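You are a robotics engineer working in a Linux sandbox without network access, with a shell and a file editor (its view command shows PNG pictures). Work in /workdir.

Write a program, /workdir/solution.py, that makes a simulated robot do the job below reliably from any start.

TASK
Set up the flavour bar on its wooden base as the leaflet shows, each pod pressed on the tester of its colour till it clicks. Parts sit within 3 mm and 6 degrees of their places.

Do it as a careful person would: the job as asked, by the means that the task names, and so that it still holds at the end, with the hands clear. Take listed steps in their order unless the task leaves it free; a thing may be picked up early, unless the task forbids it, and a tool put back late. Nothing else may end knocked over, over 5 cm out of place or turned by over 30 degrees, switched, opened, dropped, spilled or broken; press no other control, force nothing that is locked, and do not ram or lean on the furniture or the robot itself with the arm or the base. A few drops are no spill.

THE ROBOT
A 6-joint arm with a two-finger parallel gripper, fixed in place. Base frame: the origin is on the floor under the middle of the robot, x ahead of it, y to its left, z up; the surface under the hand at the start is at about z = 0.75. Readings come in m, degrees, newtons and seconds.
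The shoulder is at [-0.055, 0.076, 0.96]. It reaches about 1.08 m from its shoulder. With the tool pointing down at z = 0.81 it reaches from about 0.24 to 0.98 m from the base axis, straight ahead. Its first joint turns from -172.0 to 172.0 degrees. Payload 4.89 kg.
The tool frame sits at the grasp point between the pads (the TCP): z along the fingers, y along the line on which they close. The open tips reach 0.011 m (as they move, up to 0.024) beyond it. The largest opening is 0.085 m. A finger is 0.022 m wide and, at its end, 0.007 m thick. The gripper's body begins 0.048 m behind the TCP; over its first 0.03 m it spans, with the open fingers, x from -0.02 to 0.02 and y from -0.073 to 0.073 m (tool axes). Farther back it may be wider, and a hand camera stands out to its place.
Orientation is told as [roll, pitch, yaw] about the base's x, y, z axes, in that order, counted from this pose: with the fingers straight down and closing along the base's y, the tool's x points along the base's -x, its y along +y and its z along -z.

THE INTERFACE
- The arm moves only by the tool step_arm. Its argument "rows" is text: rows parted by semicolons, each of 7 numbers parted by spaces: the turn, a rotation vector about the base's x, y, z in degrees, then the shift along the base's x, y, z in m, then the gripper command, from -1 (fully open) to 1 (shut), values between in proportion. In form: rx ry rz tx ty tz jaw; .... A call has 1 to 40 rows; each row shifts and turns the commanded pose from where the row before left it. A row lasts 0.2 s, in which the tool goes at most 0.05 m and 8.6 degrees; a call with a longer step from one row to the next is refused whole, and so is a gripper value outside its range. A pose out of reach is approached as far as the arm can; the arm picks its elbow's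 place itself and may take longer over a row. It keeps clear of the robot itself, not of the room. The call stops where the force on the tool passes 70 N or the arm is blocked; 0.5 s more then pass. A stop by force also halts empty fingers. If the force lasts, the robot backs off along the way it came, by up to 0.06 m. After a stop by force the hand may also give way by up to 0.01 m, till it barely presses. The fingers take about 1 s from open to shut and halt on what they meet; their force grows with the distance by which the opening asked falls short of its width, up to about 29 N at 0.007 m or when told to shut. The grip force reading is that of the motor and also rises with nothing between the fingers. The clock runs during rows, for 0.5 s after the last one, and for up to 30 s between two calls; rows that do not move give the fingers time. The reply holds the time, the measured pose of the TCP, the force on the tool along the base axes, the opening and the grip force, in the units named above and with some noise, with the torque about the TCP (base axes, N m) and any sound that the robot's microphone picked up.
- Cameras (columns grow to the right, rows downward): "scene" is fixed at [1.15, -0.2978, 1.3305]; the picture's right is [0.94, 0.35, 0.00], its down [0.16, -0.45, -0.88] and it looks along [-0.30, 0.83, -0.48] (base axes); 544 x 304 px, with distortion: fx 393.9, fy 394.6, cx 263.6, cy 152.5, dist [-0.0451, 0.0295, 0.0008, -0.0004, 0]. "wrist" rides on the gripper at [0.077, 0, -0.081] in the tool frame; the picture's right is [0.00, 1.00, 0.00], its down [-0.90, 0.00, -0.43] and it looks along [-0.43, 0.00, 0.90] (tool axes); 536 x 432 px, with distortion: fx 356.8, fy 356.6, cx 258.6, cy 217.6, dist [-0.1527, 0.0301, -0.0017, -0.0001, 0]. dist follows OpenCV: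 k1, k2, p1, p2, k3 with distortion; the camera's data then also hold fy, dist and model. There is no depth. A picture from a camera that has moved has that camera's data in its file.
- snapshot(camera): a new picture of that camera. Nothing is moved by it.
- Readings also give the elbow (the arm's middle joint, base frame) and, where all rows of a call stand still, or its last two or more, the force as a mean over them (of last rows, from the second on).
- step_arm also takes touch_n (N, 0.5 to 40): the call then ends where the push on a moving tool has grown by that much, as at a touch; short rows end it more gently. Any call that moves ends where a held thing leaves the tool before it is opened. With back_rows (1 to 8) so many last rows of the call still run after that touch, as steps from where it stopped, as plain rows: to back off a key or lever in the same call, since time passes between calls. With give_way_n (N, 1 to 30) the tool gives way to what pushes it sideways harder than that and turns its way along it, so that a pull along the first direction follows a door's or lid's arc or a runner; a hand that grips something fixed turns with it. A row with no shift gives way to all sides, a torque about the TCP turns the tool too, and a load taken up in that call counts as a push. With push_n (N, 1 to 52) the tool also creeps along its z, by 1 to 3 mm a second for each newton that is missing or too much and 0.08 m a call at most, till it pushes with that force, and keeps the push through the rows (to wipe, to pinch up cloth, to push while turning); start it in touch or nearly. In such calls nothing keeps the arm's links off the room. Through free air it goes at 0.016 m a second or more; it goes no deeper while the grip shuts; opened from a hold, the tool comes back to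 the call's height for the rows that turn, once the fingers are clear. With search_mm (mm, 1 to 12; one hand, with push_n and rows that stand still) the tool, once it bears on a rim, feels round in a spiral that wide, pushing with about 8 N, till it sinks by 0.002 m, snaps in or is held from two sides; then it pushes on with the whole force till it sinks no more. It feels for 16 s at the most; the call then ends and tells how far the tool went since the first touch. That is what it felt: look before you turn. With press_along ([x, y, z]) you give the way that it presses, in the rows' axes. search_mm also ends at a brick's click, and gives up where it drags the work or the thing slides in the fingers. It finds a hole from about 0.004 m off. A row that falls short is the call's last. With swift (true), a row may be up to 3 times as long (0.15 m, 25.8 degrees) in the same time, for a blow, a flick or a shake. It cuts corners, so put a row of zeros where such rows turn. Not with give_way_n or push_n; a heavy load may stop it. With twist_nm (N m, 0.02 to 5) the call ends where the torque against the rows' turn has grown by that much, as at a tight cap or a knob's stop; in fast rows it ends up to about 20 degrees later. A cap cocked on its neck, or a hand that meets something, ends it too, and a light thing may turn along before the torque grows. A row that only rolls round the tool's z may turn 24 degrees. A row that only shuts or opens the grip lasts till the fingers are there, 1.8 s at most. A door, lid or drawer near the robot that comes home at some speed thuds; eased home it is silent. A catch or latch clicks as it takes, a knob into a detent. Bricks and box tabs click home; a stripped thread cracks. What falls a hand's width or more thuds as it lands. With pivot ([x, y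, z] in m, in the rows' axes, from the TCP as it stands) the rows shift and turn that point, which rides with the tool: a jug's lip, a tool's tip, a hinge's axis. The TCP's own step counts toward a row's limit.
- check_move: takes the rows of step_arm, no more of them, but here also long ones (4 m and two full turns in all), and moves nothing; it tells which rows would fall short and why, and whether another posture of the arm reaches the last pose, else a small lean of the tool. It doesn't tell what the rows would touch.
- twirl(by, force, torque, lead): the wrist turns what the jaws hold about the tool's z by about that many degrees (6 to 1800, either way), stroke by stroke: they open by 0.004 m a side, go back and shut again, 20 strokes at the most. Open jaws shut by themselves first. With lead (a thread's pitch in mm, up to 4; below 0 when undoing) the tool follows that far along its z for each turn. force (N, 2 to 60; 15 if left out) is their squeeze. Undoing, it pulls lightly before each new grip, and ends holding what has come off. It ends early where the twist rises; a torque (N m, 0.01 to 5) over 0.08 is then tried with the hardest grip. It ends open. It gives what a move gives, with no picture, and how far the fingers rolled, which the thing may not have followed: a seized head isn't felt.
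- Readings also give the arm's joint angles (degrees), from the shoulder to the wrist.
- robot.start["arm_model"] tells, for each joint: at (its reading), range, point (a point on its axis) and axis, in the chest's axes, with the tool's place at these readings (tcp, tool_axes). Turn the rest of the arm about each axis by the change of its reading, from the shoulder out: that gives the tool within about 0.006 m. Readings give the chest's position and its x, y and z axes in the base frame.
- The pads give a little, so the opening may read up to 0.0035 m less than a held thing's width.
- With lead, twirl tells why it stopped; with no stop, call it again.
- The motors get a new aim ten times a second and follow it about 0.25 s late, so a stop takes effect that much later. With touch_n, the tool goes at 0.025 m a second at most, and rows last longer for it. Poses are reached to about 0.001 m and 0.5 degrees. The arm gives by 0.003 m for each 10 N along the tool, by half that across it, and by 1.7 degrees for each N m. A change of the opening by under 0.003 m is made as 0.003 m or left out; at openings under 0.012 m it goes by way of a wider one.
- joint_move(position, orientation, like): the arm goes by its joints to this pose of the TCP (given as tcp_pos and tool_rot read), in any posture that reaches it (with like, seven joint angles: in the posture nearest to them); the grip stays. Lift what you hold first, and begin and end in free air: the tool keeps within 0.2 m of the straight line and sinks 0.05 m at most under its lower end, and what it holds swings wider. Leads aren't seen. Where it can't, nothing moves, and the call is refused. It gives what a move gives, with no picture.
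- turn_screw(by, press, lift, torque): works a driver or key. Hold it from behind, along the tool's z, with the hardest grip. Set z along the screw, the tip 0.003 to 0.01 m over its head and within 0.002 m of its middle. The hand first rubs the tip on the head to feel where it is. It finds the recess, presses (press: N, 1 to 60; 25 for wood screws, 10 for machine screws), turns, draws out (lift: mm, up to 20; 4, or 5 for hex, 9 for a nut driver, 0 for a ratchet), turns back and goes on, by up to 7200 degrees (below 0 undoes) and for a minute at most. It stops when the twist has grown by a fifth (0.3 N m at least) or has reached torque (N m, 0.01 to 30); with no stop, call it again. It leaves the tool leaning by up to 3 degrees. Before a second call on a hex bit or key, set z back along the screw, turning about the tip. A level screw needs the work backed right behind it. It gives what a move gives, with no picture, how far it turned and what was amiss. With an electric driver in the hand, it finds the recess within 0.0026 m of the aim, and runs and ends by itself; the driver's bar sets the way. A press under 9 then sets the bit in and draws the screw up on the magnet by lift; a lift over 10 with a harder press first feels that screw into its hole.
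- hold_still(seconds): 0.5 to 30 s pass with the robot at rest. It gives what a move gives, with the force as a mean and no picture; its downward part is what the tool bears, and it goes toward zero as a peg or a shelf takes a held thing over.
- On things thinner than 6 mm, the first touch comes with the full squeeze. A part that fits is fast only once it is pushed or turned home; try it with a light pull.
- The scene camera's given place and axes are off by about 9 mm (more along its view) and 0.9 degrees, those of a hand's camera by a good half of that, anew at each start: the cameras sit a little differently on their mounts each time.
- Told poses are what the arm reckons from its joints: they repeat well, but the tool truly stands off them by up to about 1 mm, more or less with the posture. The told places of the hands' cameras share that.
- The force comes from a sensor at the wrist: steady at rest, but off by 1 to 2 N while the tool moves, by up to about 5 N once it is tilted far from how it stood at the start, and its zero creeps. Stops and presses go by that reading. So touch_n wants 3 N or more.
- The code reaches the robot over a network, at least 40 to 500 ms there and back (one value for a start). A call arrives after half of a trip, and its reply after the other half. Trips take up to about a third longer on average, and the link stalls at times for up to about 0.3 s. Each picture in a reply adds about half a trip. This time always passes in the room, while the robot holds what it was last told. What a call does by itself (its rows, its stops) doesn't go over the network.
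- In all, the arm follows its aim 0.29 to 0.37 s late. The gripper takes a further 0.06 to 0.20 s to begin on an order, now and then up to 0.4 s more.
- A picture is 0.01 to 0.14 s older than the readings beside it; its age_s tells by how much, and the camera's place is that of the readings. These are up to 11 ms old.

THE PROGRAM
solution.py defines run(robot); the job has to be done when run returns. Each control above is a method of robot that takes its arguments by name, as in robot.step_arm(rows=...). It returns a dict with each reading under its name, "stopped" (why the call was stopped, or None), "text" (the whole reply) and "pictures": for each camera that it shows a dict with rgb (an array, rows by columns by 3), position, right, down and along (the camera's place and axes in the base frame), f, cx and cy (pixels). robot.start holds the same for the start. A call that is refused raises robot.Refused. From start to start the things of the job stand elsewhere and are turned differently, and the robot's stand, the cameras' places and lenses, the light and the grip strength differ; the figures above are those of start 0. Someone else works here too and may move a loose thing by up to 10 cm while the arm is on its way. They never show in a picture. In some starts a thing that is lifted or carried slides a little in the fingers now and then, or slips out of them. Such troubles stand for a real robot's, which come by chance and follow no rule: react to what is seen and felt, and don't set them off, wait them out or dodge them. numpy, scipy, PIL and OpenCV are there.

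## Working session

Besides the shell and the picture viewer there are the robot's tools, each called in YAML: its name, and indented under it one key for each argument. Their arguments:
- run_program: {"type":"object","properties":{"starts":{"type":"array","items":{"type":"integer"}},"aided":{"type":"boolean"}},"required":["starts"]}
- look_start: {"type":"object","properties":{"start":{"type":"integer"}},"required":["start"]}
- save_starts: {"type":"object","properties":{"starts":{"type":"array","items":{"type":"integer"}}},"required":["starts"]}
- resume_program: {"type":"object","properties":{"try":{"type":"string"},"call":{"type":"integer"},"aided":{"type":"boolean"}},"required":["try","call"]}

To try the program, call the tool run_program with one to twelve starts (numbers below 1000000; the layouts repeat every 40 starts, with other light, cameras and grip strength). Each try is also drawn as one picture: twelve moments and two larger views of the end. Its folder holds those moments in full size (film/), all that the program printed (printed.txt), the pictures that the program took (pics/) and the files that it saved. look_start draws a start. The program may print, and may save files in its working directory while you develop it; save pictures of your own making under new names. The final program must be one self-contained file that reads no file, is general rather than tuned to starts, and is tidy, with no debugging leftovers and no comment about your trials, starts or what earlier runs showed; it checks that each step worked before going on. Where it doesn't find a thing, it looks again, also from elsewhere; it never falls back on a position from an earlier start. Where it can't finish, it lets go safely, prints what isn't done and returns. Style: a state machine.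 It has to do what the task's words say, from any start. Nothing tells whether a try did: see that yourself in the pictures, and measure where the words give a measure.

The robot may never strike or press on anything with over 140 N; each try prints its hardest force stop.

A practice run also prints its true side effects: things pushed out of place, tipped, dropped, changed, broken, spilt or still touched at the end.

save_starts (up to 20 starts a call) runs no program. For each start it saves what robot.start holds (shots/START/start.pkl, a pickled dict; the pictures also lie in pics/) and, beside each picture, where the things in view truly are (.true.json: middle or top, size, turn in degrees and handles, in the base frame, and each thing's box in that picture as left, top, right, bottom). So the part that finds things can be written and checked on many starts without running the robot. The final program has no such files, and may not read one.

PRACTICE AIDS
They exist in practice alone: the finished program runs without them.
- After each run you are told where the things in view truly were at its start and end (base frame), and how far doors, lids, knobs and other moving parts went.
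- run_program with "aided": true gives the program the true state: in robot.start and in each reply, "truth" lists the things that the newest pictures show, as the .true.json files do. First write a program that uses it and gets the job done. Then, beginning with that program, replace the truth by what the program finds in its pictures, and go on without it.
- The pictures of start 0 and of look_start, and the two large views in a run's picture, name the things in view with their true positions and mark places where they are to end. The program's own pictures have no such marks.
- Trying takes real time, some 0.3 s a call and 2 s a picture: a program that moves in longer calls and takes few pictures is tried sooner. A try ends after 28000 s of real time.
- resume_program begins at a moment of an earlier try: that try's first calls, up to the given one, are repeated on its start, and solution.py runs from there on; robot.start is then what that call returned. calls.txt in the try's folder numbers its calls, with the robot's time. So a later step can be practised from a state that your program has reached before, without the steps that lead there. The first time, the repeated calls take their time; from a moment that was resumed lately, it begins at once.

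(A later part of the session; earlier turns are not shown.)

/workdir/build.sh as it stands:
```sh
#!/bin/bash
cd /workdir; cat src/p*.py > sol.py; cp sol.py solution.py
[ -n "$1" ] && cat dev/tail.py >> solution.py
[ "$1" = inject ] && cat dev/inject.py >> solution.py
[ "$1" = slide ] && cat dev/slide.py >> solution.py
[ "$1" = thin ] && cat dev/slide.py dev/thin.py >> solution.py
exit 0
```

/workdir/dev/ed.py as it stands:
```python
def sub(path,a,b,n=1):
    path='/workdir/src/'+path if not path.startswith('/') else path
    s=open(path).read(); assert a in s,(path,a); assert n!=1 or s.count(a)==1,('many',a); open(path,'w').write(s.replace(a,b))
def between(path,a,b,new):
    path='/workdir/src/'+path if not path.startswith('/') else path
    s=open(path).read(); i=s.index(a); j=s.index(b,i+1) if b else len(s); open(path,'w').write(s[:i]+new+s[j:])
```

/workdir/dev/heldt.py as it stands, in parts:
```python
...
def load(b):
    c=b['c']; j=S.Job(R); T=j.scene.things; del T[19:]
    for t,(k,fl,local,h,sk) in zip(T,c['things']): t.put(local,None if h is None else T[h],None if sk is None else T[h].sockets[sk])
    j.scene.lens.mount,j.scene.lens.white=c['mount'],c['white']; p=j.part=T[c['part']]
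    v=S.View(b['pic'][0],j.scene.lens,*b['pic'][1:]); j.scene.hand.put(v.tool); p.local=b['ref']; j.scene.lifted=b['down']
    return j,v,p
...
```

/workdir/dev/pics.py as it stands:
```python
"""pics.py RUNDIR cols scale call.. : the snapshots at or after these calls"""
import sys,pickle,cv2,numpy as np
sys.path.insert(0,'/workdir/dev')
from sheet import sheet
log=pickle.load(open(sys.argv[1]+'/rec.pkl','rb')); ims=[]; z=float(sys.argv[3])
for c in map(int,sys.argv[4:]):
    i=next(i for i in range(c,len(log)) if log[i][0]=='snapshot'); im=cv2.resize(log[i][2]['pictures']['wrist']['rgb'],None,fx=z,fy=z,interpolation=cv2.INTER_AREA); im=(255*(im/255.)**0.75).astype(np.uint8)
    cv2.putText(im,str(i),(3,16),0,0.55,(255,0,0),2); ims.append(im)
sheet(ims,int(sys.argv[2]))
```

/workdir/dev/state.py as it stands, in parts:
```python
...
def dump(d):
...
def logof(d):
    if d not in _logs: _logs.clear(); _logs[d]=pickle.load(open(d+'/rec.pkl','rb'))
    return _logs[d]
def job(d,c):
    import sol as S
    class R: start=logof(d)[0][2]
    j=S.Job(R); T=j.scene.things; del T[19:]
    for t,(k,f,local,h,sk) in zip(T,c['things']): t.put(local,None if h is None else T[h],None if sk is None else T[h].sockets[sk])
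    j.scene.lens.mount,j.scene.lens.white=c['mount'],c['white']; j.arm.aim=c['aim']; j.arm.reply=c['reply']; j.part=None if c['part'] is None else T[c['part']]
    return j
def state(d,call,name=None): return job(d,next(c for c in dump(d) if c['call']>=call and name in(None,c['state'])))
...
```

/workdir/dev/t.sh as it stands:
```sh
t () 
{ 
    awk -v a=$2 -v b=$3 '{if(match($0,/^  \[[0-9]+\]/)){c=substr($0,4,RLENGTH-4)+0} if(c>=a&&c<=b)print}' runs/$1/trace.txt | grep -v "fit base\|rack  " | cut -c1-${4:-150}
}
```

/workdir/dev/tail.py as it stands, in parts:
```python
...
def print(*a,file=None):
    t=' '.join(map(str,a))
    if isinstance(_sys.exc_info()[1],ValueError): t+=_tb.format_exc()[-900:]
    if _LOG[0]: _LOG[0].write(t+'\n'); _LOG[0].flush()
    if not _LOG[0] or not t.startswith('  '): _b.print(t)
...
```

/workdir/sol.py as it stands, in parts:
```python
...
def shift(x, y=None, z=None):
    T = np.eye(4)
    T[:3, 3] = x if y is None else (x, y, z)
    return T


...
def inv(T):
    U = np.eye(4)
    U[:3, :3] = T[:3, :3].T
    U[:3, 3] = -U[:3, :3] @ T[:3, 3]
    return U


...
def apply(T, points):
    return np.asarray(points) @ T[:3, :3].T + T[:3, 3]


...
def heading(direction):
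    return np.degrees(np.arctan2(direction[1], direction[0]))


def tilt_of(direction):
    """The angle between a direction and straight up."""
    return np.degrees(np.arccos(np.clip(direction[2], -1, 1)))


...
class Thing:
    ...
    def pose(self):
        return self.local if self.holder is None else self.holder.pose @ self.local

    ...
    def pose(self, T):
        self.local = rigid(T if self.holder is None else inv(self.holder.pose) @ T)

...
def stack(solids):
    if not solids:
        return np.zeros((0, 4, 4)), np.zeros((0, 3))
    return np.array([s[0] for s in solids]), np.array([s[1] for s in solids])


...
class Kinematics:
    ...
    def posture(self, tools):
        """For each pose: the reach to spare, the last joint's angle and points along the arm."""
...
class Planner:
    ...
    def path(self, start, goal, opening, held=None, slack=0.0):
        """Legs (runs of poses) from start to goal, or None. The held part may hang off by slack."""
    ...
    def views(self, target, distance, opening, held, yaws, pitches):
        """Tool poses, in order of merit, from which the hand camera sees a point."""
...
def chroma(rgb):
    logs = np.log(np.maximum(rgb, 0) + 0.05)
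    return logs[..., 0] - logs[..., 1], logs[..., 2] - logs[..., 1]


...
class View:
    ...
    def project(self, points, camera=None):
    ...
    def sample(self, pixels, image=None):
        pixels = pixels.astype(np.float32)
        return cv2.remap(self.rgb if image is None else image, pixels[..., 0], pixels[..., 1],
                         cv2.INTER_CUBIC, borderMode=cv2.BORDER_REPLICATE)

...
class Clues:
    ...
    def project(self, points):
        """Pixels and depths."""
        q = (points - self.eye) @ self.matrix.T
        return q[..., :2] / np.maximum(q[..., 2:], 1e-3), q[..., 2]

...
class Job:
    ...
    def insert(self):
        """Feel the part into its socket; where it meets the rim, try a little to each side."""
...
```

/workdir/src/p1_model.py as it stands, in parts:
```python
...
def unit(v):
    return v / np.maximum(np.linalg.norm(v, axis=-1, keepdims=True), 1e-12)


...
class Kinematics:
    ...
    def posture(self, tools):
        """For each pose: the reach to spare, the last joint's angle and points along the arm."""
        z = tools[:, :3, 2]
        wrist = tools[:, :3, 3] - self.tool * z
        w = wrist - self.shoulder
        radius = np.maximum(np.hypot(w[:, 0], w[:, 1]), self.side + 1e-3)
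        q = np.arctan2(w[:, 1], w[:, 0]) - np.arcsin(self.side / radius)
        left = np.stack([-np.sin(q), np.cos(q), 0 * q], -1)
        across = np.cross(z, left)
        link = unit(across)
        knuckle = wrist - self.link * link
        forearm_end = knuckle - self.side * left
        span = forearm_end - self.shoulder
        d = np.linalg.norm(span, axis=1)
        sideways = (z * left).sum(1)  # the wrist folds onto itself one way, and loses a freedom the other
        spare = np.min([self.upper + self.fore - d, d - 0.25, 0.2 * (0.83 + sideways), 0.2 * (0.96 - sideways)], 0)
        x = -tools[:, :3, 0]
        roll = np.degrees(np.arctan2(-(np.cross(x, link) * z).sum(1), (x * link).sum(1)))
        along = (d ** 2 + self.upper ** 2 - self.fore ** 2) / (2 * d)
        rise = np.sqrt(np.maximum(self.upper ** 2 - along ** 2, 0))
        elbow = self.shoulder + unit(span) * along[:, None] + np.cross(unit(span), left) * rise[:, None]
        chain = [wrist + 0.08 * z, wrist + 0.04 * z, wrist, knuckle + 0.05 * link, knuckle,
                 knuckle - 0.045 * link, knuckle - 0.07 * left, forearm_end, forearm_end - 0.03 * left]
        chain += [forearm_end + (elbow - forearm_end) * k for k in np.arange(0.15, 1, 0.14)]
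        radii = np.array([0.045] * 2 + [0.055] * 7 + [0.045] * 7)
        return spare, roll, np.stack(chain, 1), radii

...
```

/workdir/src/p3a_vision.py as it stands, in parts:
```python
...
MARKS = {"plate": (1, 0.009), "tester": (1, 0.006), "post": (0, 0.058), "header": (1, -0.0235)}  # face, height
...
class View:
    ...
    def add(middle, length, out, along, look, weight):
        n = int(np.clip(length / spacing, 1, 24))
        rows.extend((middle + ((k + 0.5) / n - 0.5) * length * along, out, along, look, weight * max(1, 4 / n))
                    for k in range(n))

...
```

View /workdir/v/a.png

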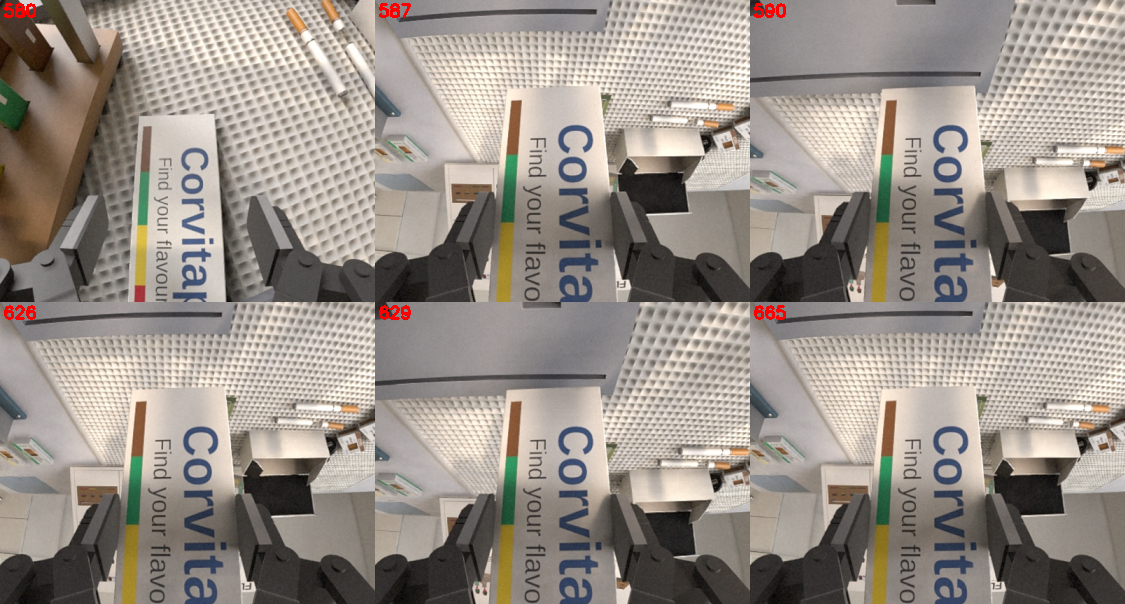

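```bash
cd /workdir; for s in 33 38 19; do echo "=== $s"; n=$(grep -n "INJECTED DROP header" runs/028_start$s/trace.txt | cut -d: -f1); sed -n "$n,\$p" runs/028_start$s/trace.txt | grep "plan cost\|^header\|NUDGE\|3 views\|grip \|short\|RELEASE\|seek header True" | cut -c1-110 | head -36; done
```

```text
=== 33
       grip 0.0
header: the held thing left the tool
       seek header True [877.2 421.1 775.2] up [-0.1 10.   0.3] None
       measure header 3 views 0.86/1.52 [876.8 420.9 775.4] up [-0.2 10.   0.3]
       plan cost 34.6 w60 open72 tilt 11/11 lean 0.0 at [-0.5 21.7  0. ] goal None 
       grip 60.5
       feel 4.0 False left 0.9 short 11.4 of 0.0 F [0.5, 0.7, 0.2]
       feel 4.0 True left 8.1 short -0.0 of 0.0 F [0.4, 1.2, 1.0]
  [660] RELEASE header
       measure header 3 views 0.88/1.56 [533.  366.  753.1] up [ 0.2 10.  -0. ]
       plan cost 13.9 w60 open72 tilt 46/45 lean 0.0 at [-6.  22.2  0. ] goal plate rack 
       grip 59.9
       feel 4.0 False left 0.4 short 24.3 of 13.0 F [0.6, 0.5, 0.6]
       feel 4.0 True left 14.3 short 8.3 of 13.0 F [0.8, 0.5, 1.7]
       feel 8.0 True left 14.3 short 8.3 of 13.0 F [1.0, 0.8, 2.1]
       feel 14.0 True left 14.2 short 8.2 of 13.0 F [0.2, 0.5, 2.3]
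header: it sticks on the way in
       feel 4.0 False left 0.5 short 23.5 of 13.0 F [0.4, 0.4, 0.9]
       feel 4.0 True left 13.3 short 7.3 of 13.0 F [0.7, 0.9, 2.2]
       feel 8.0 True left 13.3 short 7.3 of 13.0 F [0.9, 1.0, 2.3]
       feel 14.0 True left 13.1 short 7.1 of 13.0 F [1.0, 1.6, 2.7]
  [703] RELEASE header
       measure header 3 views 0.43/1.11 [880.5 444.8 855.9] up [10.   0.3  0.3]
       seek header True [880.2 445.  856.2] up [10.   0.3  0.1] None
       measure header 3 views 0.44/1.12 [880.5 444.8 855.9] up [10.   0.3  0.3]
header: it is not where it was seen
header: it is not to be seen
header: it is not to be seen
       seek header True [788.2 454.9 902.7] up [-0.1  0.  10. ] base
header: it is not in its socket
       seek header True [789.4 456.2 901.9] up [ 0.5  0.  10. ] base
header: it is not in its socket
=== 38
       grip 0.0
header: the held thing left the tool
       seek header True [700.6 455.  777.6] up [-0.3 10.  -0.6] None
       measure header 3 views 0.93/1.53 [700.7 454.6 777.3] up [-0.3 10.  -0.4]
       plan cost 20.8 w60 open72 tilt 7/5 lean 0.0 at [11.2 20.9  0. ] goal None 
       grip 60.1
       feel 4.0 False left 0.5 short 10.5 of 0.0 F [0.7, -0.6, -0.1]
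       feel 4.0 True left 13.0 short 5.0 of 0.0 F [0.4, -0.4, 0.9]
  [657] RELEASE header
       measure header 3 views 0.94/1.64 [564.7 282.6 752.4] up [ 0.  10.   0.1]
       plan cost 16.4 w60 open72 tilt 40/50 lean 0.0 at [-4.8 22.6  0. ] goal plate rack 
       grip 60.1
       feel 4.0 False left 0.8 short 24.1 of 13.0 F [1.2, -1.4, 2.1]
       feel 4.0 True left 17.7 short 11.7 of 13.0 F [1.2, -1.1, 2.7]
       feel 4.0 True left 17.9 short 11.9 of 13.0 F [1.2, -1.8, 2.5]
       feel 4.0 True left 17.6 short 11.6 of 13.0 F [0.8, -1.9, 2.9]
       feel 4.0 True left 17.8 short 11.8 of 13.0 F [1.5, -1.1, 2.3]
       feel 4.0 True left 17.9 short 11.9 of 13.0 F [1.3, -0.9, 2.6]
       feel 4.0 True left 17.9 short 11.9 of 13.0 F [0.9, -1.2, 2.3]
       feel 4.0 True left 4.6 short -1.4 of 13.0 F [1.3, -1.6, 2.8]
  [703] RELEASE header
       measure header 3 views 0.59/1.31 [1021.9  225.4  856.3] up [-10.   -0.1  -0.2]
       seek header True [1021.9  225.5  856.2] up [-10.   -0.1  -0.2] None
       measure header 3 views 0.59/1.31 [1021.9  225.4  856.2] up [-10.   -0.1  -0.2]
header: it is not where it was seen
       seek header True [1012.2  226.7  856.1] up [-10.   -0.2   0. ] None
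       measure header 3 views 0.57/1.31 [1014.5  229.7  856.2] up [-10.   -0.5  -0.1]
       seek header True [1025.3  226.6  845. ] up [10.  -0.5 -0.1] None
       measure header 3 views 0.58/1.29 [1022.1  225.4  855.5] up [10.   0.  -0.2]
header: it is not where it was seen
       seek header True [1023.8  227.   855.6] up [10.  -0.  -0.2] None
       measure header 3 views 0.72/1.42 [1025.6  227.2  855.9] up [10.  -0.5 -0. ]
       seek header True [1022.6  225.1  855.7] up [10.   0.  -0.1] None
       measure header 3 views 0.73/1.42 [1025.6  227.2  855.9] up [10.  -0.5 -0. ]
       plan cost 9.4 w4 open16 tilt 55/35 lean 0.0 at [88.1  0.  39.3] goal plate rack flip
       grip 4.0
=== 19
       grip 0.0
header: the held thing left the tool
header: it is not to be seen
header: it is not to be seen
header: it is not to be seen
header: it is not to be seen
```

```bash
cd /workdir; export OMP_NUM_THREADS=1; cat > /tmp/a.py <<'E'
import sys; sys.path[:0]=['/workdir','/workdir/dev']
from state import *
import sol as S
np.set_printoptions(suppress=True,precision=1,linewidth=200)
for d,a,b in (('runs/028_start10',570,900),('runs/028_start33',660,705),('runs/028_start38',660,705)):
    log=logof(d); print(d)
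    for c in dump(d):
        if a<=c['call']<=b and c['state'] in('insert','grasp'):
            j=job(d,c); p=j.part; i=max(i for i in range(c['call']) if log[i][0]=='snapshot'); t=log[i][2]['truth']; t=t['things'] if isinstance(t,dict) else t
            h=[x for x in t if x['name']=='header board']; r=[x for x in t if x['name']=='sign holder']
            if not h: continue
            h=h[0]; R=j.scene.racks[1].pose
            print(c['call'],c['state'],'err in part frame',p.pose[:3,:3].T@(np.array(h['centre'])-p.pose[:3,3])*1e3,'belief z heading %.1f tilt %.1f'%(S.heading(p.pose[:3,2]),S.tilt_of(p.pose[:3,2])),{k:v for k,v in h.items() if k not in('name','box','centre','size')}, r and (np.array(r[0]['centre'])-R[:3,3])*1e3)
E
python /tmp/a.py | cut -c1-330; python dev/pics.py runs/028_start33 3 0.7 704 707 709 2>&1 | tail -1; . dev/t.sh; t 028_start33 703 713 130
```

```text
runs/028_start10
581 grasp err in part frame [-1.1  0.1 -0.9] belief z heading 25.2 tilt 90.5 {'yaw': -65.0, 'tilt': 88, 'foot_top_z': [0.753, 0.778]} []
591 insert err in part frame [-0.3  0.8 -0.9] belief z heading 135.3 tilt 90.0 {'yaw': 56.0, 'tilt': 90, 'foot_top_z': [0.783, 0.953]} []
630 insert err in part frame [-2.3  1.2 -0.6] belief z heading 135.2 tilt 89.8 {'yaw': 42.0, 'tilt': 90, 'foot_top_z': [0.784, 0.954]} []
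669 insert err in part frame [-4.2  2.2 -1.3] belief z heading 135.2 tilt 89.8 {'yaw': 47.0, 'tilt': 90, 'foot_top_z': [0.786, 0.956]} []
697 grasp err in part frame [-0.4 11.4 -3.8] belief z heading 27.2 tilt 89.9 {'yaw': -65.0, 'tilt': 88, 'foot_top_z': [0.753, 0.778]} []
708 insert err in part frame [-1.5 11.4 -0.7] belief z heading 135.6 tilt 89.9 {'yaw': -109.0, 'tilt': 88, 'foot_top_z': [0.783, 0.954]} []
747 insert err in part frame [-2.2 11.8 -0.4] belief z heading 135.3 tilt 90.2 {'yaw': -119.0, 'tilt': 89, 'foot_top_z': [0.785, 0.956]} []
786 insert err in part frame [ 3.4  5.5 -1. ] belief z heading 135.3 tilt 89.8 {'yaw': -125.0, 'tilt': 89, 'foot_top_z': [0.778, 0.949]} []
841 grasp err in part frame [ 0.1 10.3 -3. ] belief z heading 28.0 tilt 89.5 {'yaw': -63.0, 'tilt': 88, 'foot_top_z': [0.753, 0.778]} []
852 insert err in part frame [ 1.4 11.4 -1. ] belief z heading 135.2 tilt 89.8 {'yaw': -122.0, 'tilt': 89, 'foot_top_z': [0.781, 0.952]} []
891 insert err in part frame [-0.  11.5 -0.4] belief z heading 135.2 tilt 90.1 {'yaw': -127.0, 'tilt': 89, 'foot_top_z': [0.782, 0.952]} []
runs/028_start33
673 grasp err in part frame [-0.1  0.2  0.2] belief z heading 123.1 tilt 89.9 {'yaw': -147.0, 'tilt': 90, 'foot_top_z': [0.75, 0.754]} []
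686 insert err in part frame [-4.3  0.3  0.2] belief z heading 134.8 tilt 89.8 {'yaw': 56.0, 'tilt': 90, 'foot_top_z': [0.787, 0.957]} []
698 insert err in part frame [-5.9  0.8  0.1] belief z heading 135.0 tilt 90.2 {'yaw': -132.0, 'tilt': 90, 'foot_top_z': [0.788, 0.958]} []
runs/028_start38
670 grasp err in part frame [-0.9 -0.4 -1.2] belief z heading 116.4 tilt 89.5 {'yaw': 26.0, 'tilt': 90, 'foot_top_z': [0.75, 0.754]} []
683 insert err in part frame [-0.6  1.  -1.1] belief z heading 134.6 tilt 90.0 {'yaw': 52.0, 'tilt': 90, 'foot_top_z': [0.784, 0.954]} []
  [703] RELEASE header
  [705] INSPECT header
       measure header 2 views 0.53/1.23 [880.5 444.7 856. ] up [10.   0.3  0.3]
       measure header 3 views 0.43/1.11 [880.5 444.8 855.9] up [10.   0.3  0.3]
       seek header True [880.2 445.  856.2] up [10.   0.3  0.1] None
       measure header 3 views 0.44/1.12 [880.5 444.8 855.9] up [10.   0.3  0.3]
header: it is not where it was seen
  [711] RECOVER header
  [712] SEARCH header
       seek header False
       seek header False
       discover base True [761.3 481.9 775.7]
       seek header False
       seek header False
       seek header False
       seek header False
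       seek header False
       seek header False
header: it is not to be seen
```

View /workdir/v/a.png

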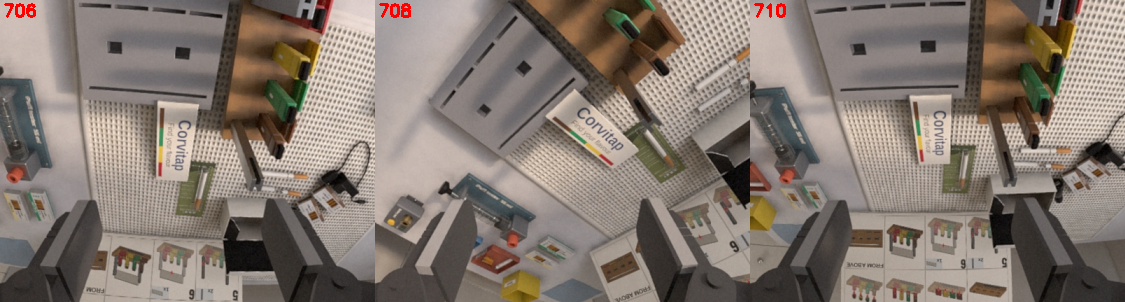

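```bash
cd /workdir; sed -n 53,330p src/p3a_vision.py
```

```text
class View:
    """One picture, with its camera and the hand as it stood."""

    def __init__(self, picture, lens, tool, opening):
        self.lens, self.tool, self.opening = lens, tool, opening
        axes = np.array([picture[k] for k in ("right", "down", "along", "position")], float)
        self.told = rigid(np.vstack([axes.T, (0, 0, 0, 1)]))
        self.focal = np.array([picture["f"], picture.get("fy", picture["f"])])
        self.centre = np.array([picture["cx"], picture["cy"]])
        self.distortion = np.array(picture.get("dist", np.zeros(5)), float)
        raw = np.asarray(picture["rgb"], np.float32)
        self.shape = np.array(raw.shape[1::-1])
        pixels = raw[::4, ::4].reshape(-1, 3) + 1
        light = pixels.mean(1)
        bright = pixels[(light >= np.median(light)) & (pixels.max(1) < 254)]
        if lens.white is None:
            lens.white = np.median(bright / bright.mean(1, keepdims=True), 0)
        neutral = np.hypot(*chroma(pixels / lens.white / 150)) < 0.25
        level = np.percentile(light[neutral] if neutral.any() else light, 75)
        self.rgb = (raw / (lens.white * level)).astype(np.float32)
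        grain = np.sqrt(abs(cv2.cornerMinEigenVal(np.log(self.rgb.mean(-1) + 0.05), 5)))
        self.grain = cv2.GaussianBlur(grain, (0, 0), 1)
        self.smooth = ramp(cv2.erode(self.grain, np.ones((11, 11))), 0.05, 0.025)  # not amid the mat's weave

    @property
    def pose(self):
        return self.told @ twist(self.lens.mount)

    def project(self, points, camera=None):
        q = apply(inv(self.pose if camera is None else camera), points)
        xy = np.clip(q[..., :2] / np.maximum(q[..., 2:], 1e-3), -1.3, 1.3)
        x, y = xy[..., 0], xy[..., 1]
        k1, k2, p1, p2, k3 = self.distortion
        r2 = x * x + y * y
        radial = 1 + r2 * (k1 + r2 * (k2 + r2 * k3))
        bent = np.stack([x * radial + 2 * p1 * x * y + p2 * (r2 + 2 * x * x),
                         y * radial + 2 * p2 * x * y + p1 * (r2 + 2 * y * y)], -1)
        return bent * self.focal + self.centre

    def within(self, pixels, border=4):
        return ((pixels > border) & (pixels < self.shape - 1 - border)).all(-1)

    def sample(self, pixels, image=None):
        pixels = pixels.astype(np.float32)
        return cv2.remap(self.rgb if image is None else image, pixels[..., 0], pixels[..., 1],
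                         cv2.INTER_CUBIC, borderMode=cv2.BORDER_REPLICATE)

    def hand(self, grown=0.0012):
        """The fingers' boxes, a little larger than they are except between the pads."""
        return [(self.tool @ shift(0, np.sign(T[1, 3]) * grown, 0) @ T, half + grown)
                for T, half in hand_solids(self.opening)[:8]]

    def hidden(self, points, solids):
        """Which of the points lie behind one of the boxes."""
        T, half = stack(solids)
        if not len(T):
            return np.zeros(len(points), bool)
        start = np.einsum("pmi,mij->pmj", points[:, None] - T[:, :3, 3], T[:, :3, :3])
        ray = np.einsum("pi,mij->pmj", self.pose[:3, 3] - points, T[:, :3, :3]) + 1e-12
        a, b = (-half - start) / ray, (half - start) / ray
        enter, leave = np.minimum(a, b).max(-1), np.maximum(a, b).min(-1)
        return ((enter < leave) & (leave > 0) & (enter < 1)).any(1)

    def cover(self, solids):
        """The pixels that the boxes take up."""
        mask = np.zeros(self.shape[::-1], np.uint8)
        grid = np.array(list(itertools.product(np.linspace(-1, 1, 3), repeat=3)))
        for T, half in solids:
            points = apply(T, grid * half)
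            if apply(inv(self.pose), points)[:, 2].min() > 0.01:
                cv2.fillConvexPoly(mask, cv2.convexHull(np.rint(self.project(points)).astype(np.int32)), 1)
        return mask

    def ground(self, xs, ys, z, blind=None):
        """The picture laid out on a level plane, and where that is truly seen."""
        gx, gy = np.meshgrid(xs, ys)
        pixels = self.project(np.stack([gx, gy, np.full_like(gx, z)], -1))
        blind = self.cover(self.hand()) if blind is None else blind
        return self.sample(pixels), self.within(pixels, 1) & (self.sample(pixels, blind) == 0)


def outline(thing, things, eye, spacing):
    """Points on the thing's outline and on the rims of its open holes, in its own frame."""
    rows = []

    def add(middle, length, out, along, look, weight):
        n = int(np.clip(length / spacing, 1, 24))
        rows.extend((middle + ((k + 0.5) / n - 0.5) * length * along, out, along, look, weight * max(1, 4 / n))
                    for k in range(n))

    axes = np.eye(3)
    edge_on = thing.thin and thing.root.kind == "hand"  # then only its corners tell how it is held
    for b in thing.boxes:
        inner = b.size / 2 - b.radius
        for k, s, t in itertools.product(range(3), (-1, 1), (-1, 1)):
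            i, j = (k + 1) % 3, (k + 2) % 3
            corner = b.centre + s * inner[i] * axes[i] + t * inner[j] * axes[j]
            to_eye = eye - corner
            facing = np.array([s * to_eye[i], t * to_eye[j]]) / np.linalg.norm(to_eye)
            length = max(2 * inner[k] - 0.0015, 0.001)
            out = unit(np.cross(axes[k], to_eye))
            out = out * np.sign(out @ (s * axes[i] + t * axes[j]))
            if facing.prod() < 0:
                vague = (thing.kind in HOLDERS and corner[2] < b.centre[2]) or (edge_on and k != 1)
                add(corner + b.radius * out, length, out, axes[k], b.look, 0.3 if vague else 1.0)
            elif facing.min() > 0.15 and (b.size[k] < 0.005 or (b.look == "metal" and thing.holder is None)):
                add(corner, length, out, axes[k], "crease", 0.7)
    taken = [t.socket for t in things if t.holder is thing]
    holes = [(s.x, s.y, s.z) + s.mouth for s in thing.sockets
             if s not in taken and (s.z == 0 or s.kind == "pod")]
    for x, y, z, *size in holes + (GROOVES if thing.kind == "post" else []):
        for k, s in itertools.product((0, 1), (-1, 1)):
            rim = np.array([x, y, z]) + s * size[1 - k] / 2 * axes[1 - k]
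            if eye[2] - z > 0.25 * np.linalg.norm(eye - rim):
                near = (eye - rim)[1 - k] * s > 0
                weight = (1.0 if near else 0.6) * min(1.0, max(size[k] / spacing, 2) / 4)
                add(rim, size[k] - 0.002, s * axes[1 - k], axes[k], "hole", weight)
    return rows


def edges_of(view, thing, things):
    """The visible edge points of a thing and of all that rides on it, in the thing's frame."""
    eye = view.pose[:3, 3]
    present = [t for t in things if t.known]
    parts = [[] for _ in Edges._fields]
    for member in (t for t in present if t.rides_on(thing)):
        T = member.pose
        rows = outline(member, present, apply(inv(T), eye), 0.005 if member.kind in HOLDERS else 0.0025)
        if not rows:
            continue
        points, outward, along, looks, weights = (np.array(c) for c in zip(*rows))
        world = apply(T, points)
        beside = world + 0.001 * outward @ T[:3, :3].T
        others = [(P, half - 0.0003) for t in present if t is not member for P, half in t.solids()]
        own = [(P, half - 0.6 * b.radius - 0.0003) for (P, half), b in zip(member.solids(), member.boxes)]
        seen = (view.within(view.project(world)) & ~view.hidden(world, others + own)
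                & ~view.hidden(beside, view.hand() + others))
        rel = inv(thing.pose) @ T
        columns = (apply(rel, points), outward @ rel[:3, :3].T, along @ rel[:3, :3].T, looks,
                   weights * (1.0 if member is thing else 0.5))
        for part, column in zip(parts, columns):
            part.append(column[seen])
    return Edges(*(np.concatenate(p) for p in parts)) if parts[0] else None


class Profiles:
    """The picture across each predicted edge point: how edge-like it is at each offset."""

    STEP = 0.5

    def __init__(self, view, edges, T, reach):
        self.view, self.edges = view, edges
        world = apply(T, edges.points)
        self.pixels = view.project(world)
        tangent = unit(view.project(world + 1e-3 * edges.along @ T[:3, :3].T) - self.pixels)
        self.normals = np.c_[-tangent[:, 1], tangent[:, 0]]
        out = view.project(world + 1e-3 * edges.outward @ T[:3, :3].T) - self.pixels
        self.normals *= np.where((out * self.normals).sum(1) < 0, -1, 1)[:, None]
        steps = np.arange(-np.ceil(reach) - 2.5, np.ceil(reach) + 2.6, self.STEP)
        spots = self.pixels[:, None] + self.normals[:, None] * steps[:, None]
        colours = np.maximum(sum(view.sample(spots + k * tangent[:, None]) for k in (-1, 0, 1)) / 3, 0)
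        inner = (colours[:, :-10] + colours[:, 1:-9] + colours[:, 2:-8] + colours[:, 3:-7]) / 4
        outer = (colours[:, 10:] + colours[:, 9:-1] + colours[:, 8:-2] + colours[:, 7:-3]) / 4
        self.offsets = steps[5:-5]
        step, tint, scale = contrast(inner, outer)
        self.response = np.zeros_like(step)
        self.blends = np.zeros(len(step))  # how much the thing's own colour goes on beyond the edge
        for look in set(edges.looks):
            k = edges.looks == look
            strength, fitting = step[k], 1.0
            if look == "hole":
                strength = np.maximum((outer[k] - inner[k]).sum(-1), 0) / 1.7 / scale[k]
            elif look == "crease":
                fitting = ramp(tint[k], 0.8, 0.4)
            else:
                within, beyond = likeness(inner[k], look), likeness(outer[k], look)
                fitting = (0.08 + 0.92 * within) * (1 - 0.4 * beyond)
                if look in ("metal", "white"):
                    fitting *= 0.15 + 0.85 * np.clip(view.sample(spots[k, 5:-5], view.smooth), 0, 1)
                if look in ("grey", "metal", "white"):
                    self.blends[k] = np.minimum(within, beyond)[:, len(self.offsets) // 2]
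            self.response[k] = fitting * strength ** 2 / (strength ** 2 + 0.18 ** 2) * (0.8 + 0.2 * strength)
        self.slack = np.maximum(1.0, 0.0005 * view.focal[0] / np.linalg.norm(world - view.pose[:3, 3], axis=1))
        # Lenses blur in linear light, so that is where the true edge is steepest.
        linear = colours ** 2.2
        self.slope = np.linalg.norm((linear[:, 6:-4] - linear[:, 4:-6]) / (linear.mean(1, keepdims=True) + 0.02), axis=-1)

    def misfit(self, T, spots, camera=None):
        pixels = self.view.project(apply(T, self.edges.points), camera)
        return ((pixels - spots) * self.normals).sum(1)

    def locate(self, width):
        """The best edge near each point: its pixel, and how much to trust it."""
        rows = np.arange(len(self.pixels))
        peak = (self.response * np.exp(-0.5 * (self.offsets / width) ** 2)).argmax(1)
        index = np.arange(len(self.offsets))
        near = abs(index - peak[:, None]) <= 3
        j = np.clip((self.slope * near).argmax(1), 1, len(index) - 2)
        a, b, c = (self.slope[rows, j + k] for k in (-1, 0, 1))
        summit = (b >= a) & (b >= c)
        offset = self.offsets[j] + summit * self.STEP * (a - c) / (2 * (a - 2 * b + c) - 1e-9)
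        return self.pixels + self.normals * offset[:, None], self.response[rows, peak] * summit, offset


def fit(views, thing, things, spread, frame=None):
    """Fit a thing's pose to pictures. spread is how far off it may be, along and about frame's axes."""
    start, kept = thing.pose, thing.local
    frame = start if frame is None else frame
    spread = np.array(spread, float)
    random = np.random.default_rng(0)

    def posed(x):
        return frame @ twist(x * spread) @ inv(frame) @ start

    def profiles(x, reach):
        thing.pose = T = posed(x)
        found = [(v, edges_of(v, thing, things)) for v in views]
        thing.local = kept
        found = [Profiles(v, e, T, reach) for v, e in found if e is not None and len(e.points)]
        slopes = [np.stack([p.misfit(posed(x + 0.01 * d), p.pixels) / 0.01 for d in np.eye(6)], 1)
                  for p in found]
        return found, np.concatenate(slopes + [np.zeros((0, 6))])

    x = np.zeros(6)
    found, J = profiles(x, 1)
    if len(J) < 8:
        return Fit(start, 0.0, len(J))
    scatter = np.percentile(np.linalg.norm(J, axis=1), 90)
    for share in [s for s in (1.0, 0.35, 0.12) if s * scatter > 0.7]:
        found, J = profiles(x, min(3 * share * scatter, 45) + 2)
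        if len(J) < 8:
            break
        response = np.concatenate([p.response * p.edges.weights[:, None] for p in found]).astype(np.float32)
        blur = max(1.0, 0.35 * share * scatter)
        response = cv2.dilate(response, np.ones((1, 2 * int(blur) + 1), np.uint8))
        response = cv2.GaussianBlur(response, (0, 1), blur)
        steps = np.r_[np.zeros((1, 6)), random.normal(size=(2500, 6)) * share * 1.2]
        for narrow in (0.3, 0.1, None):
            index = np.rint(steps @ J.T / Profiles.STEP).astype(int) + response.shape[1] // 2
            scores = response[np.arange(len(J)), np.clip(index, 0, response.shape[1] - 1)].mean(1)
            steps = steps[np.argsort(-scores + 0.004 * ((x + steps) ** 2).sum(1))[:10]]
            if narrow:
                steps = np.r_[steps, np.repeat(steps, 80, 0) + random.normal(size=(800, 6)) * share * narrow]
        x = x + steps[0]
    for width in (2.0, 1.3, 1.0):
        found, J = profiles(x, 2 * width + 1)
        if len(J) < 8:
            return Fit(start, 0.0, len(J))
        trust, offset = (np.concatenate(c) for c in zip(*(p.locate(width)[1:] for p in found)))
        weights = np.concatenate([p.edges.weights for p in found])
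        step = np.zeros(6)
        for _ in range(8):
            w = weights * trust / (1 + ((offset - J @ step) / (0.6 * width)) ** 2) ** 2
            information = J.T @ (J * w[:, None]) + np.eye(6)
            step = np.linalg.solve(information, J.T @ (w * offset) - x)
        x = x + step
    slack, blends = (np.concatenate(c) for c in zip(*((p.slack, p.blends) for p in found)))
    agrees = ramp(trust, 0.07, 0.27) * ramp(abs(offset - J @ step) / slack, 1.6, 0.8)
    return Fit(posed(x), float(agrees @ weights / ((1 - 0.5 * blends * (1 - agrees)) @ weights)), len(J))


def colour_match(view, thing, things):
    """How well the thing's visible faces show their colours, from 0 to 1."""
    solids = [(P, half - 0.0003) for t in things if t.known for P, half in t.solids()] + view.hand()
    shown, seen = Counter(), Counter()
    for b in thing.boxes:
        eye = apply(inv(thing.pose), view.pose[:3, 3]) - b.centre
        points, weights = [], []
        for k, u, v in itertools.product(range(3), np.linspace(-0.85, 0.85, 7), np.linspace(-0.7, 0.7, 5)):
            points.append(b.centre + np.roll([np.sign(eye[k]), u, v], k) * b.size / 2)
            weights.append(b.size.prod() * max(0.0, abs(eye[k]) / b.size[k] - 0.5))
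        world = apply(thing.pose, points)
        pixels = view.project(world)
        visible = np.array(weights) * (view.within(pixels) & ~view.hidden(world, solids))
        shown[b.look] += likeness(view.sample(pixels[None])[0], b.look) @ visible
        seen[b.look] += visible.sum() + 0.1 * sum(weights)
    own, *others = (float(shown[look] / seen[look]) for look in seen)
```

```bash
cd /workdir; ls -l --time-style=+%H:%M runs/028_start*/film.png runs/029_start75/film.png runs/027_start7*/film.png | awk '{print $6,$7}'; grep -n "^MARKS\|^GROOVES\|^HUES" -A1 src/p3a_vision.py; export OMP_NUM_THREADS=1; cat > /tmp/a.py <<'E'
import sys,glob; sys.path[:0]=['/workdir','/workdir/dev']
from state import *
import sol as S,cv2
from scipy.spatial.transform import Rotation as Rot
np.set_printoptions(suppress=True,precision=0,linewidth=200)
d='runs/028_start17'; log=logof(d); j=state(d,556); kin=j.planner.kin
def pose(r):
    T=S.shift(np.array(r['tcp_pos'])); T[:3,:3]=Rot.from_euler('xyz',r['tool_rot'],degrees=True).as_matrix(); return T@S.DOWN_TOOL
for i in (556,558,560,561,572,573,574):
    r=log[i][2]
    if 'tcp_pos' in r:
        T=pose(r); ch=kin.posture(T[None])[2][0]
        print(i,T[:3,3]*1e3,np.array(r['tool_rot']),'joints',np.array(r['joint angles']),'min chain r',np.hypot(ch[:9,0],ch[:9,1])*1e3,[str(v)[:150] for k,v in r.items() if k.startswith('out of')])
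print('shoulder',kin.shoulder*1e3)
# stripe geometry
d='runs/028_start33'; j=state(d,673,'grasp'); V=views(j,d,661,4); p=j.part; ims=[]
for v in V:
    xs,zs=np.meshgrid(np.arange(-90,90.1,0.25)/1e3,np.arange(34,-34.1,-0.25)/1e3); y=np.sign(S.apply(S.inv(p.pose),v.pose[:3,3])[1])*0.0019
    im=v.sample(v.project(S.apply(p.pose,np.stack([xs,y+0*xs,zs],-1)))); sat=np.hypot(*S.chroma(np.maximum(im,0)))
    col=sat[:,120:600].mean(1)[200:]; z=zs[200:,0][col>0.5*(col.max()+np.median(col))]; row=sat[(zs[:,0]<z.max())&(zs[:,0]>z.min())].mean(0); x=xs[0][row>0.35]
    print(v.call,'stripe z',z.min()*1e3,z.max()*1e3,'x',x.min()*1e3,x.max()*1e3)
E
python /tmp/a.py
```

```text
00:00 runs/027_start70/film.png
00:00 runs/027_start73/film.png
00:00 runs/027_start74/film.png
00:00 runs/028_start10/film.png
00:00 runs/028_start12/film.png
00:00 runs/028_start17/film.png
00:00 runs/028_start19/film.png
00:00 runs/028_start27/film.png
00:00 runs/028_start33/film.png
00:00 runs/028_start35/film.png
00:00 runs/028_start38/film.png
00:00 runs/029_start75/film.png
3:HUES = {"menthol": (210, 0.72), "cherry": (14, 0.8), "vanilla": (-80, 0.75),
4-        "tobacco": (-38, 0.33), "wood": (-54, 0.3)}  # direction and length of the chroma
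5:GROOVES = [(x, 0.0, 0.0775, 0.007, 0.005) for x in (-0.0055, 0.0055)]
6:MARKS = {"plate": (1, 0.009), "tester": (1, 0.006), "post": (0, 0.058), "header": (1, -0.0235)}  # face, height
7-
556 [ 304.  265. 1052.] [-0. 10. 41.] joints [ 27. -14.   0. 114.  90.  92. -14.] min chain r [432. 439. 445. 398. 350. 309. 336. 335. 339.] []
558 [ 325.  162. 1034.] [  0. -10. 101.] joints [  -3.  -31.    0.  128.   94.   80. -104.] min chain r [357. 356. 355. 309. 265. 228. 237. 227. 229.] []
560 [ 248.  253. 1034.] [-1. -6. 22.] joints [ 30. -31.   0. 130. 104.  92.   8.] min chain r [341. 338. 335. 288. 242. 203. 221. 220. 226.] ["row 13 (row 13: the arm would meet the robot's body; short by 0.01 m and 7.0 degrees)"]
561 [ 248.  252. 1036.] [-1. -6. 22.] joints [ 30. -32.   0. 130. 104.  92.   8.] min chain r [341. 338. 334. 288. 242. 202. 221. 220. 226.] ["row 1 (row 1: the arm would meet the robot's body; short by 0.007 m and 0.0 degrees)"]
572 [ 248.  252. 1033.] [-1. -6. 22.] joints [ 30. -32.   0. 130. 104.  92.   8.] min chain r [340. 337. 334. 287. 241. 202. 220. 220. 226.] ["row 13 (row 13: the arm would meet the robot's body; short by 0.01 m and 7.0 degrees)"]
573 [ 248.  252. 1038.] [-1. -6. 22.] joints [ 30. -32.   0. 129. 103.  92.   8.] min chain r [340. 337. 334. 287. 241. 202. 220. 219. 225.] ["row 1 (row 1: the arm would meet the robot's body; short by 0.005 m and 0.0 degrees)"]
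574 [ 248.  252. 1038.] [-1. -6. 22.] joints [ 30. -32.   0. 129. 103.  92.   8.] min chain r [340. 337. 334. 287. 241. 202. 220. 219. 226.] ["row 1 (row 1: the arm would meet the robot's body; short by 0.033 m and 6.0 degrees)"]
shoulder [ 60.   0. 960.]
663 stripe z -25.75 -20.5 x -74.75 74.5
665 stripe z -25.5 -20.75 x -75.25 74.25
667 stripe z -25.0 -19.75 x -75.5 36.75
669 stripe z -25.25 -20.5 x -74.75 74.25
```

```bash
cd /workdir; export OMP_NUM_THREADS=1; grep -l "robot's body" runs/*/trace.txt; cat > /tmp/a.py <<'E'
import sys,glob,pickle; sys.path[:0]=['/workdir','/workdir/dev']
import numpy as np
out=[]
for f in sorted(glob.glob('runs/02[5-8]_*/states.pkl')):
    for c in pickle.load(open(f,'rb')):
        r=c['reply']
        if r and 'joint angles' in r: out.append((r['joint angles'][3],f[5:16],c['call'],c['state'],r['joint angles'][1],r['joint angles'][4],r['joint angles'][5],round(r['tcp_pos'][2],2)))
out.sort(reverse=True); seen=set()
for o in out:
    if (o[1],o[3]) not in seen and len(seen)<16: seen.add((o[1],o[3])); print(o)
E
python /tmp/a.py; sed -n 1,20p src/p3a_vision.py; sed -n 330,345p src/p3a_vision.py
```

```text
runs/015_start5/trace.txt
runs/028_start17/trace.txt
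(142.3, '028_start12', 299, 'lift', 22.8, 184.3, 82.9, 0.78)
(142.2, '028_start12', 661, 'release', 14.9, 157.6, 89.7, 0.77)
(142.2, '028_start12', 300, 'carry', 19.9, 181.2, 82.9, 0.79)
(141.9, '028_start12', 660, 'lay', 13.4, 156.1, 89.8, 0.78)
(141.6, '028_start12', 296, 'grasp', 15.9, 176.5, 83.4, 0.81)
(141.4, '027_start64', 262, 'release', 17.8, 168.9, 87.4, 0.78)
(141.2, '027_start64', 261, 'lay', 15.7, 166.7, 87.4, 0.79)
(140.9, '028_start12', 663, 'inspect', 9.6, 150.7, 90.1, 0.8)
(140.5, '027_start64', 264, 'inspect', 11.6, 161.8, 87.4, 0.81)
(140.5, '026_start11', 650, 'carry', 22.3, 143.3, 42.9, 0.79)
(140.5, '026_start11', 649, 'lift', 25.5, 146.5, 42.8, 0.77)
(140.1, '026_start11', 646, 'grasp', 17.2, 137.9, 43.0, 0.82)
(139.7, '026_start12', 318, 'release', 18.9, 168.3, 87.7, 0.78)
(139.3, '026_start12', 317, 'lay', 16.7, 165.8, 87.7, 0.79)
(138.4, '028_start12', 551, 'locate', 8.6, 147.2, 90.0, 0.81)
(138.3, '026_start12', 320, 'inspect', 10.9, 158.9, 87.7, 0.82)
# ------------------------------------------------------------------ vision

HUES = {"menthol": (210, 0.72), "cherry": (14, 0.8), "vanilla": (-80, 0.75),
        "tobacco": (-38, 0.33), "wood": (-54, 0.3)}  # direction and length of the chroma
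GROOVES = [(x, 0.0, 0.0775, 0.007, 0.005) for x in (-0.0055, 0.0055)]
MARKS = {"plate": (1, 0.009), "tester": (1, 0.006), "post": (0, 0.058), "header": (1, -0.0235)}  # face, height

Edges = namedtuple("Edges", "points outward along looks weights")
Fit = namedtuple("Fit", "pose score count")


def ramp(x, low, high):
    return np.clip((x - low) / (high - low), 0, 1)


def chroma(rgb):
    logs = np.log(np.maximum(rgb, 0) + 0.05)
    return logs[..., 0] - logs[..., 1], logs[..., 2] - logs[..., 1]


    own, *others = (float(shown[look] / seen[look]) for look in seen)
    return own * min([1.0] + [0.4 + match for match in others])


def spill(view, thing):
    """How much of the thing's colour shows just outside its outline, from 0 to 1."""
    inside = view.cover(thing.solids())
    ring = cv2.dilate(inside, np.ones((13, 13))) > cv2.dilate(inside, np.ones((4, 4)))
    return float(likeness(view.rgb[ring], thing.boxes[0].look).mean()) if ring.any() else 0.0


def end_doubt(view, part, T):
    """For a flat part seen edge on: 0 if its rim runs evenly up to its outer corner and ends there, else up to 2."""
    corners = view.project(apply(T, np.array(list(itertools.product((-1, 1), (0,), (-1, 1)))) * part.size / 2))
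    end, inner = corners[corners[:, 1].argsort()[:2]]
    if not view.within(end, 8):
```

```bash
cd /workdir; export OMP_NUM_THREADS=1; cat > /tmp/a.py <<'E'
import sys,glob,pickle; sys.path[:0]=['/workdir','/workdir/dev']
import numpy as np
out=[]
for f in sorted(glob.glob('runs/02[5-8]_*/states.pkl')):
    m=[(c['reply']['joint angles'][1],c['reply']['joint angles'][0],c['state']) for c in pickle.load(open(f,'rb')) if c['reply'] and 'joint angles' in c['reply']]
    out.append((min(m),f[5:16]))
print(sorted(out)[:12])
for n,kw,r in pickle.load(open('runs/015_start5/rec.pkl','rb')):
    if "robot's body" in str([v for k,v in r.items() if k.startswith('out of')]): print(r['joint angles'],r['tcp_pos']); break
E
python /tmp/a.py
python - <<'E'
import sys; sys.path.insert(0,'dev')
from ed import *
# the upper arm must not lean far back
sub('p1_model.py','''        spare = np.min([self.upper + self.fore - d, d - 0.25, 0.2 * (0.83 + sideways), 0.2 * (0.96 - sideways)], 0)
''','')
sub('p1_model.py','''        chain = [wrist + 0.08 * z,''','''        ahead = np.cross(elbow - self.shoulder, left)[:, 2]  # leaning far back, the arm would meet the body
        spare = np.min([self.upper + self.fore - d, d - 0.25, ahead + 0.42 * self.upper,
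                        0.2 * (0.83 + sideways), 0.2 * (0.96 - sideways)], 0)
        chain = [wrist + 0.08 * z,''')
# the stripe as an edge
sub('p3a_vision.py','"header": (1, -0.0235)}  # face, height','"header": (1, -0.023)}  # face, height\nSTRIPE_SIZE = (0.1495, 0.005)')
sub('p3a_vision.py','''    taken = [t.socket for t in things if t.holder is thing]
''','''    if thing.kind == "header" and thing.socket is None and abs(unit(eye)[1]) > 0.25:
        middle = np.array([0, np.sign(eye[1]) * thing.size[1] / 2, MARKS["header"][1]])
        for k, s in itertools.product((0, 1), (-1, 1)):
            out, along = s * axes[2 * k], axes[2 - 2 * k]
            add(middle + out * STRIPE_SIZE[k] / 2, STRIPE_SIZE[1 - k] - 0.003, out, along, "flavour", 1.0)
    taken = [t.socket for t in things if t.holder is thing]
''')
E
./build.sh; cat dev/hbench.py | head -40
```

```text
[((-32.2, 29.6, 'inspect'), '028_start17'), ((-16.9, 10.2, 'survey'), '026_start27'), ((-16.9, 10.2, 'survey'), '028_start27'), ((-16.2, 9.1, 'survey'), '027_start57'), ((-15.5, 7.0, 'survey'), '028_start19'), ((-12.8, 24.7, 'inspect'), '028_start35'), ((-12.3, -24.1, 'survey'), '027_start70'), ((-12.2, 35.9, 'inspect'), '028_start12'), ((-10.3, 37.1, 'inspect'), '026_start11'), ((-9.8, 10.7, 'survey'), '025_start3/'), ((-9.8, 34.0, 'survey'), '025_start25'), ((-6.8, 48.6, 'survey'), '025_start50')]
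[39.0, 48.9, 0.0, 55.6, 33.2, 153.0, 75.9] [0.5992, 0.3315, 1.0114]
import sys,pickle,time; sys.path[:0]=['/workdir','/workdir/dev']
import sol as S, numpy as np
from bench import err
cases=pickle.load(open('/workdir/dev/hcases.pkl','rb')); k,n=map(int,sys.argv[1:3]); out=[]
for d,call,sc,vs,t in cases[k::n]:
    p=sc.parts[-1]; p.put(None); sc.hand.put(vs[-1].tool)
    for h in sc.racks+[sc.base]:
        for v in [v for v in vs if v.within(v.project(h.pose[:3,3]),120)][:1]: sc.confirm(v,h)
    inview=sum(v.within(v.project(np.array(t['centre'])),15) for v in vs)
    sg=S.sightings(vs,p,sc.things); e=[np.linalg.norm(T[:3,3]-t['centre'])<0.012 for m,T in sg]
    true=max([m for (m,T),x in zip(sg,e) if x],default=0); false=max([m for (m,T) in sg if np.linalg.norm(T[:3,3]-t['centre'])>0.06],default=0)
    sc.seek(vs,p); r='e%.0f/%.0f'%err(p,t)[:2] if p.known else 'none'
    out.append('%s.%s v%d T%.2f F%.2f %s'%(d[6:8]+'_'+d.split('start')[1],call,inview,true,false,r))
print(' | '.join(out))
```

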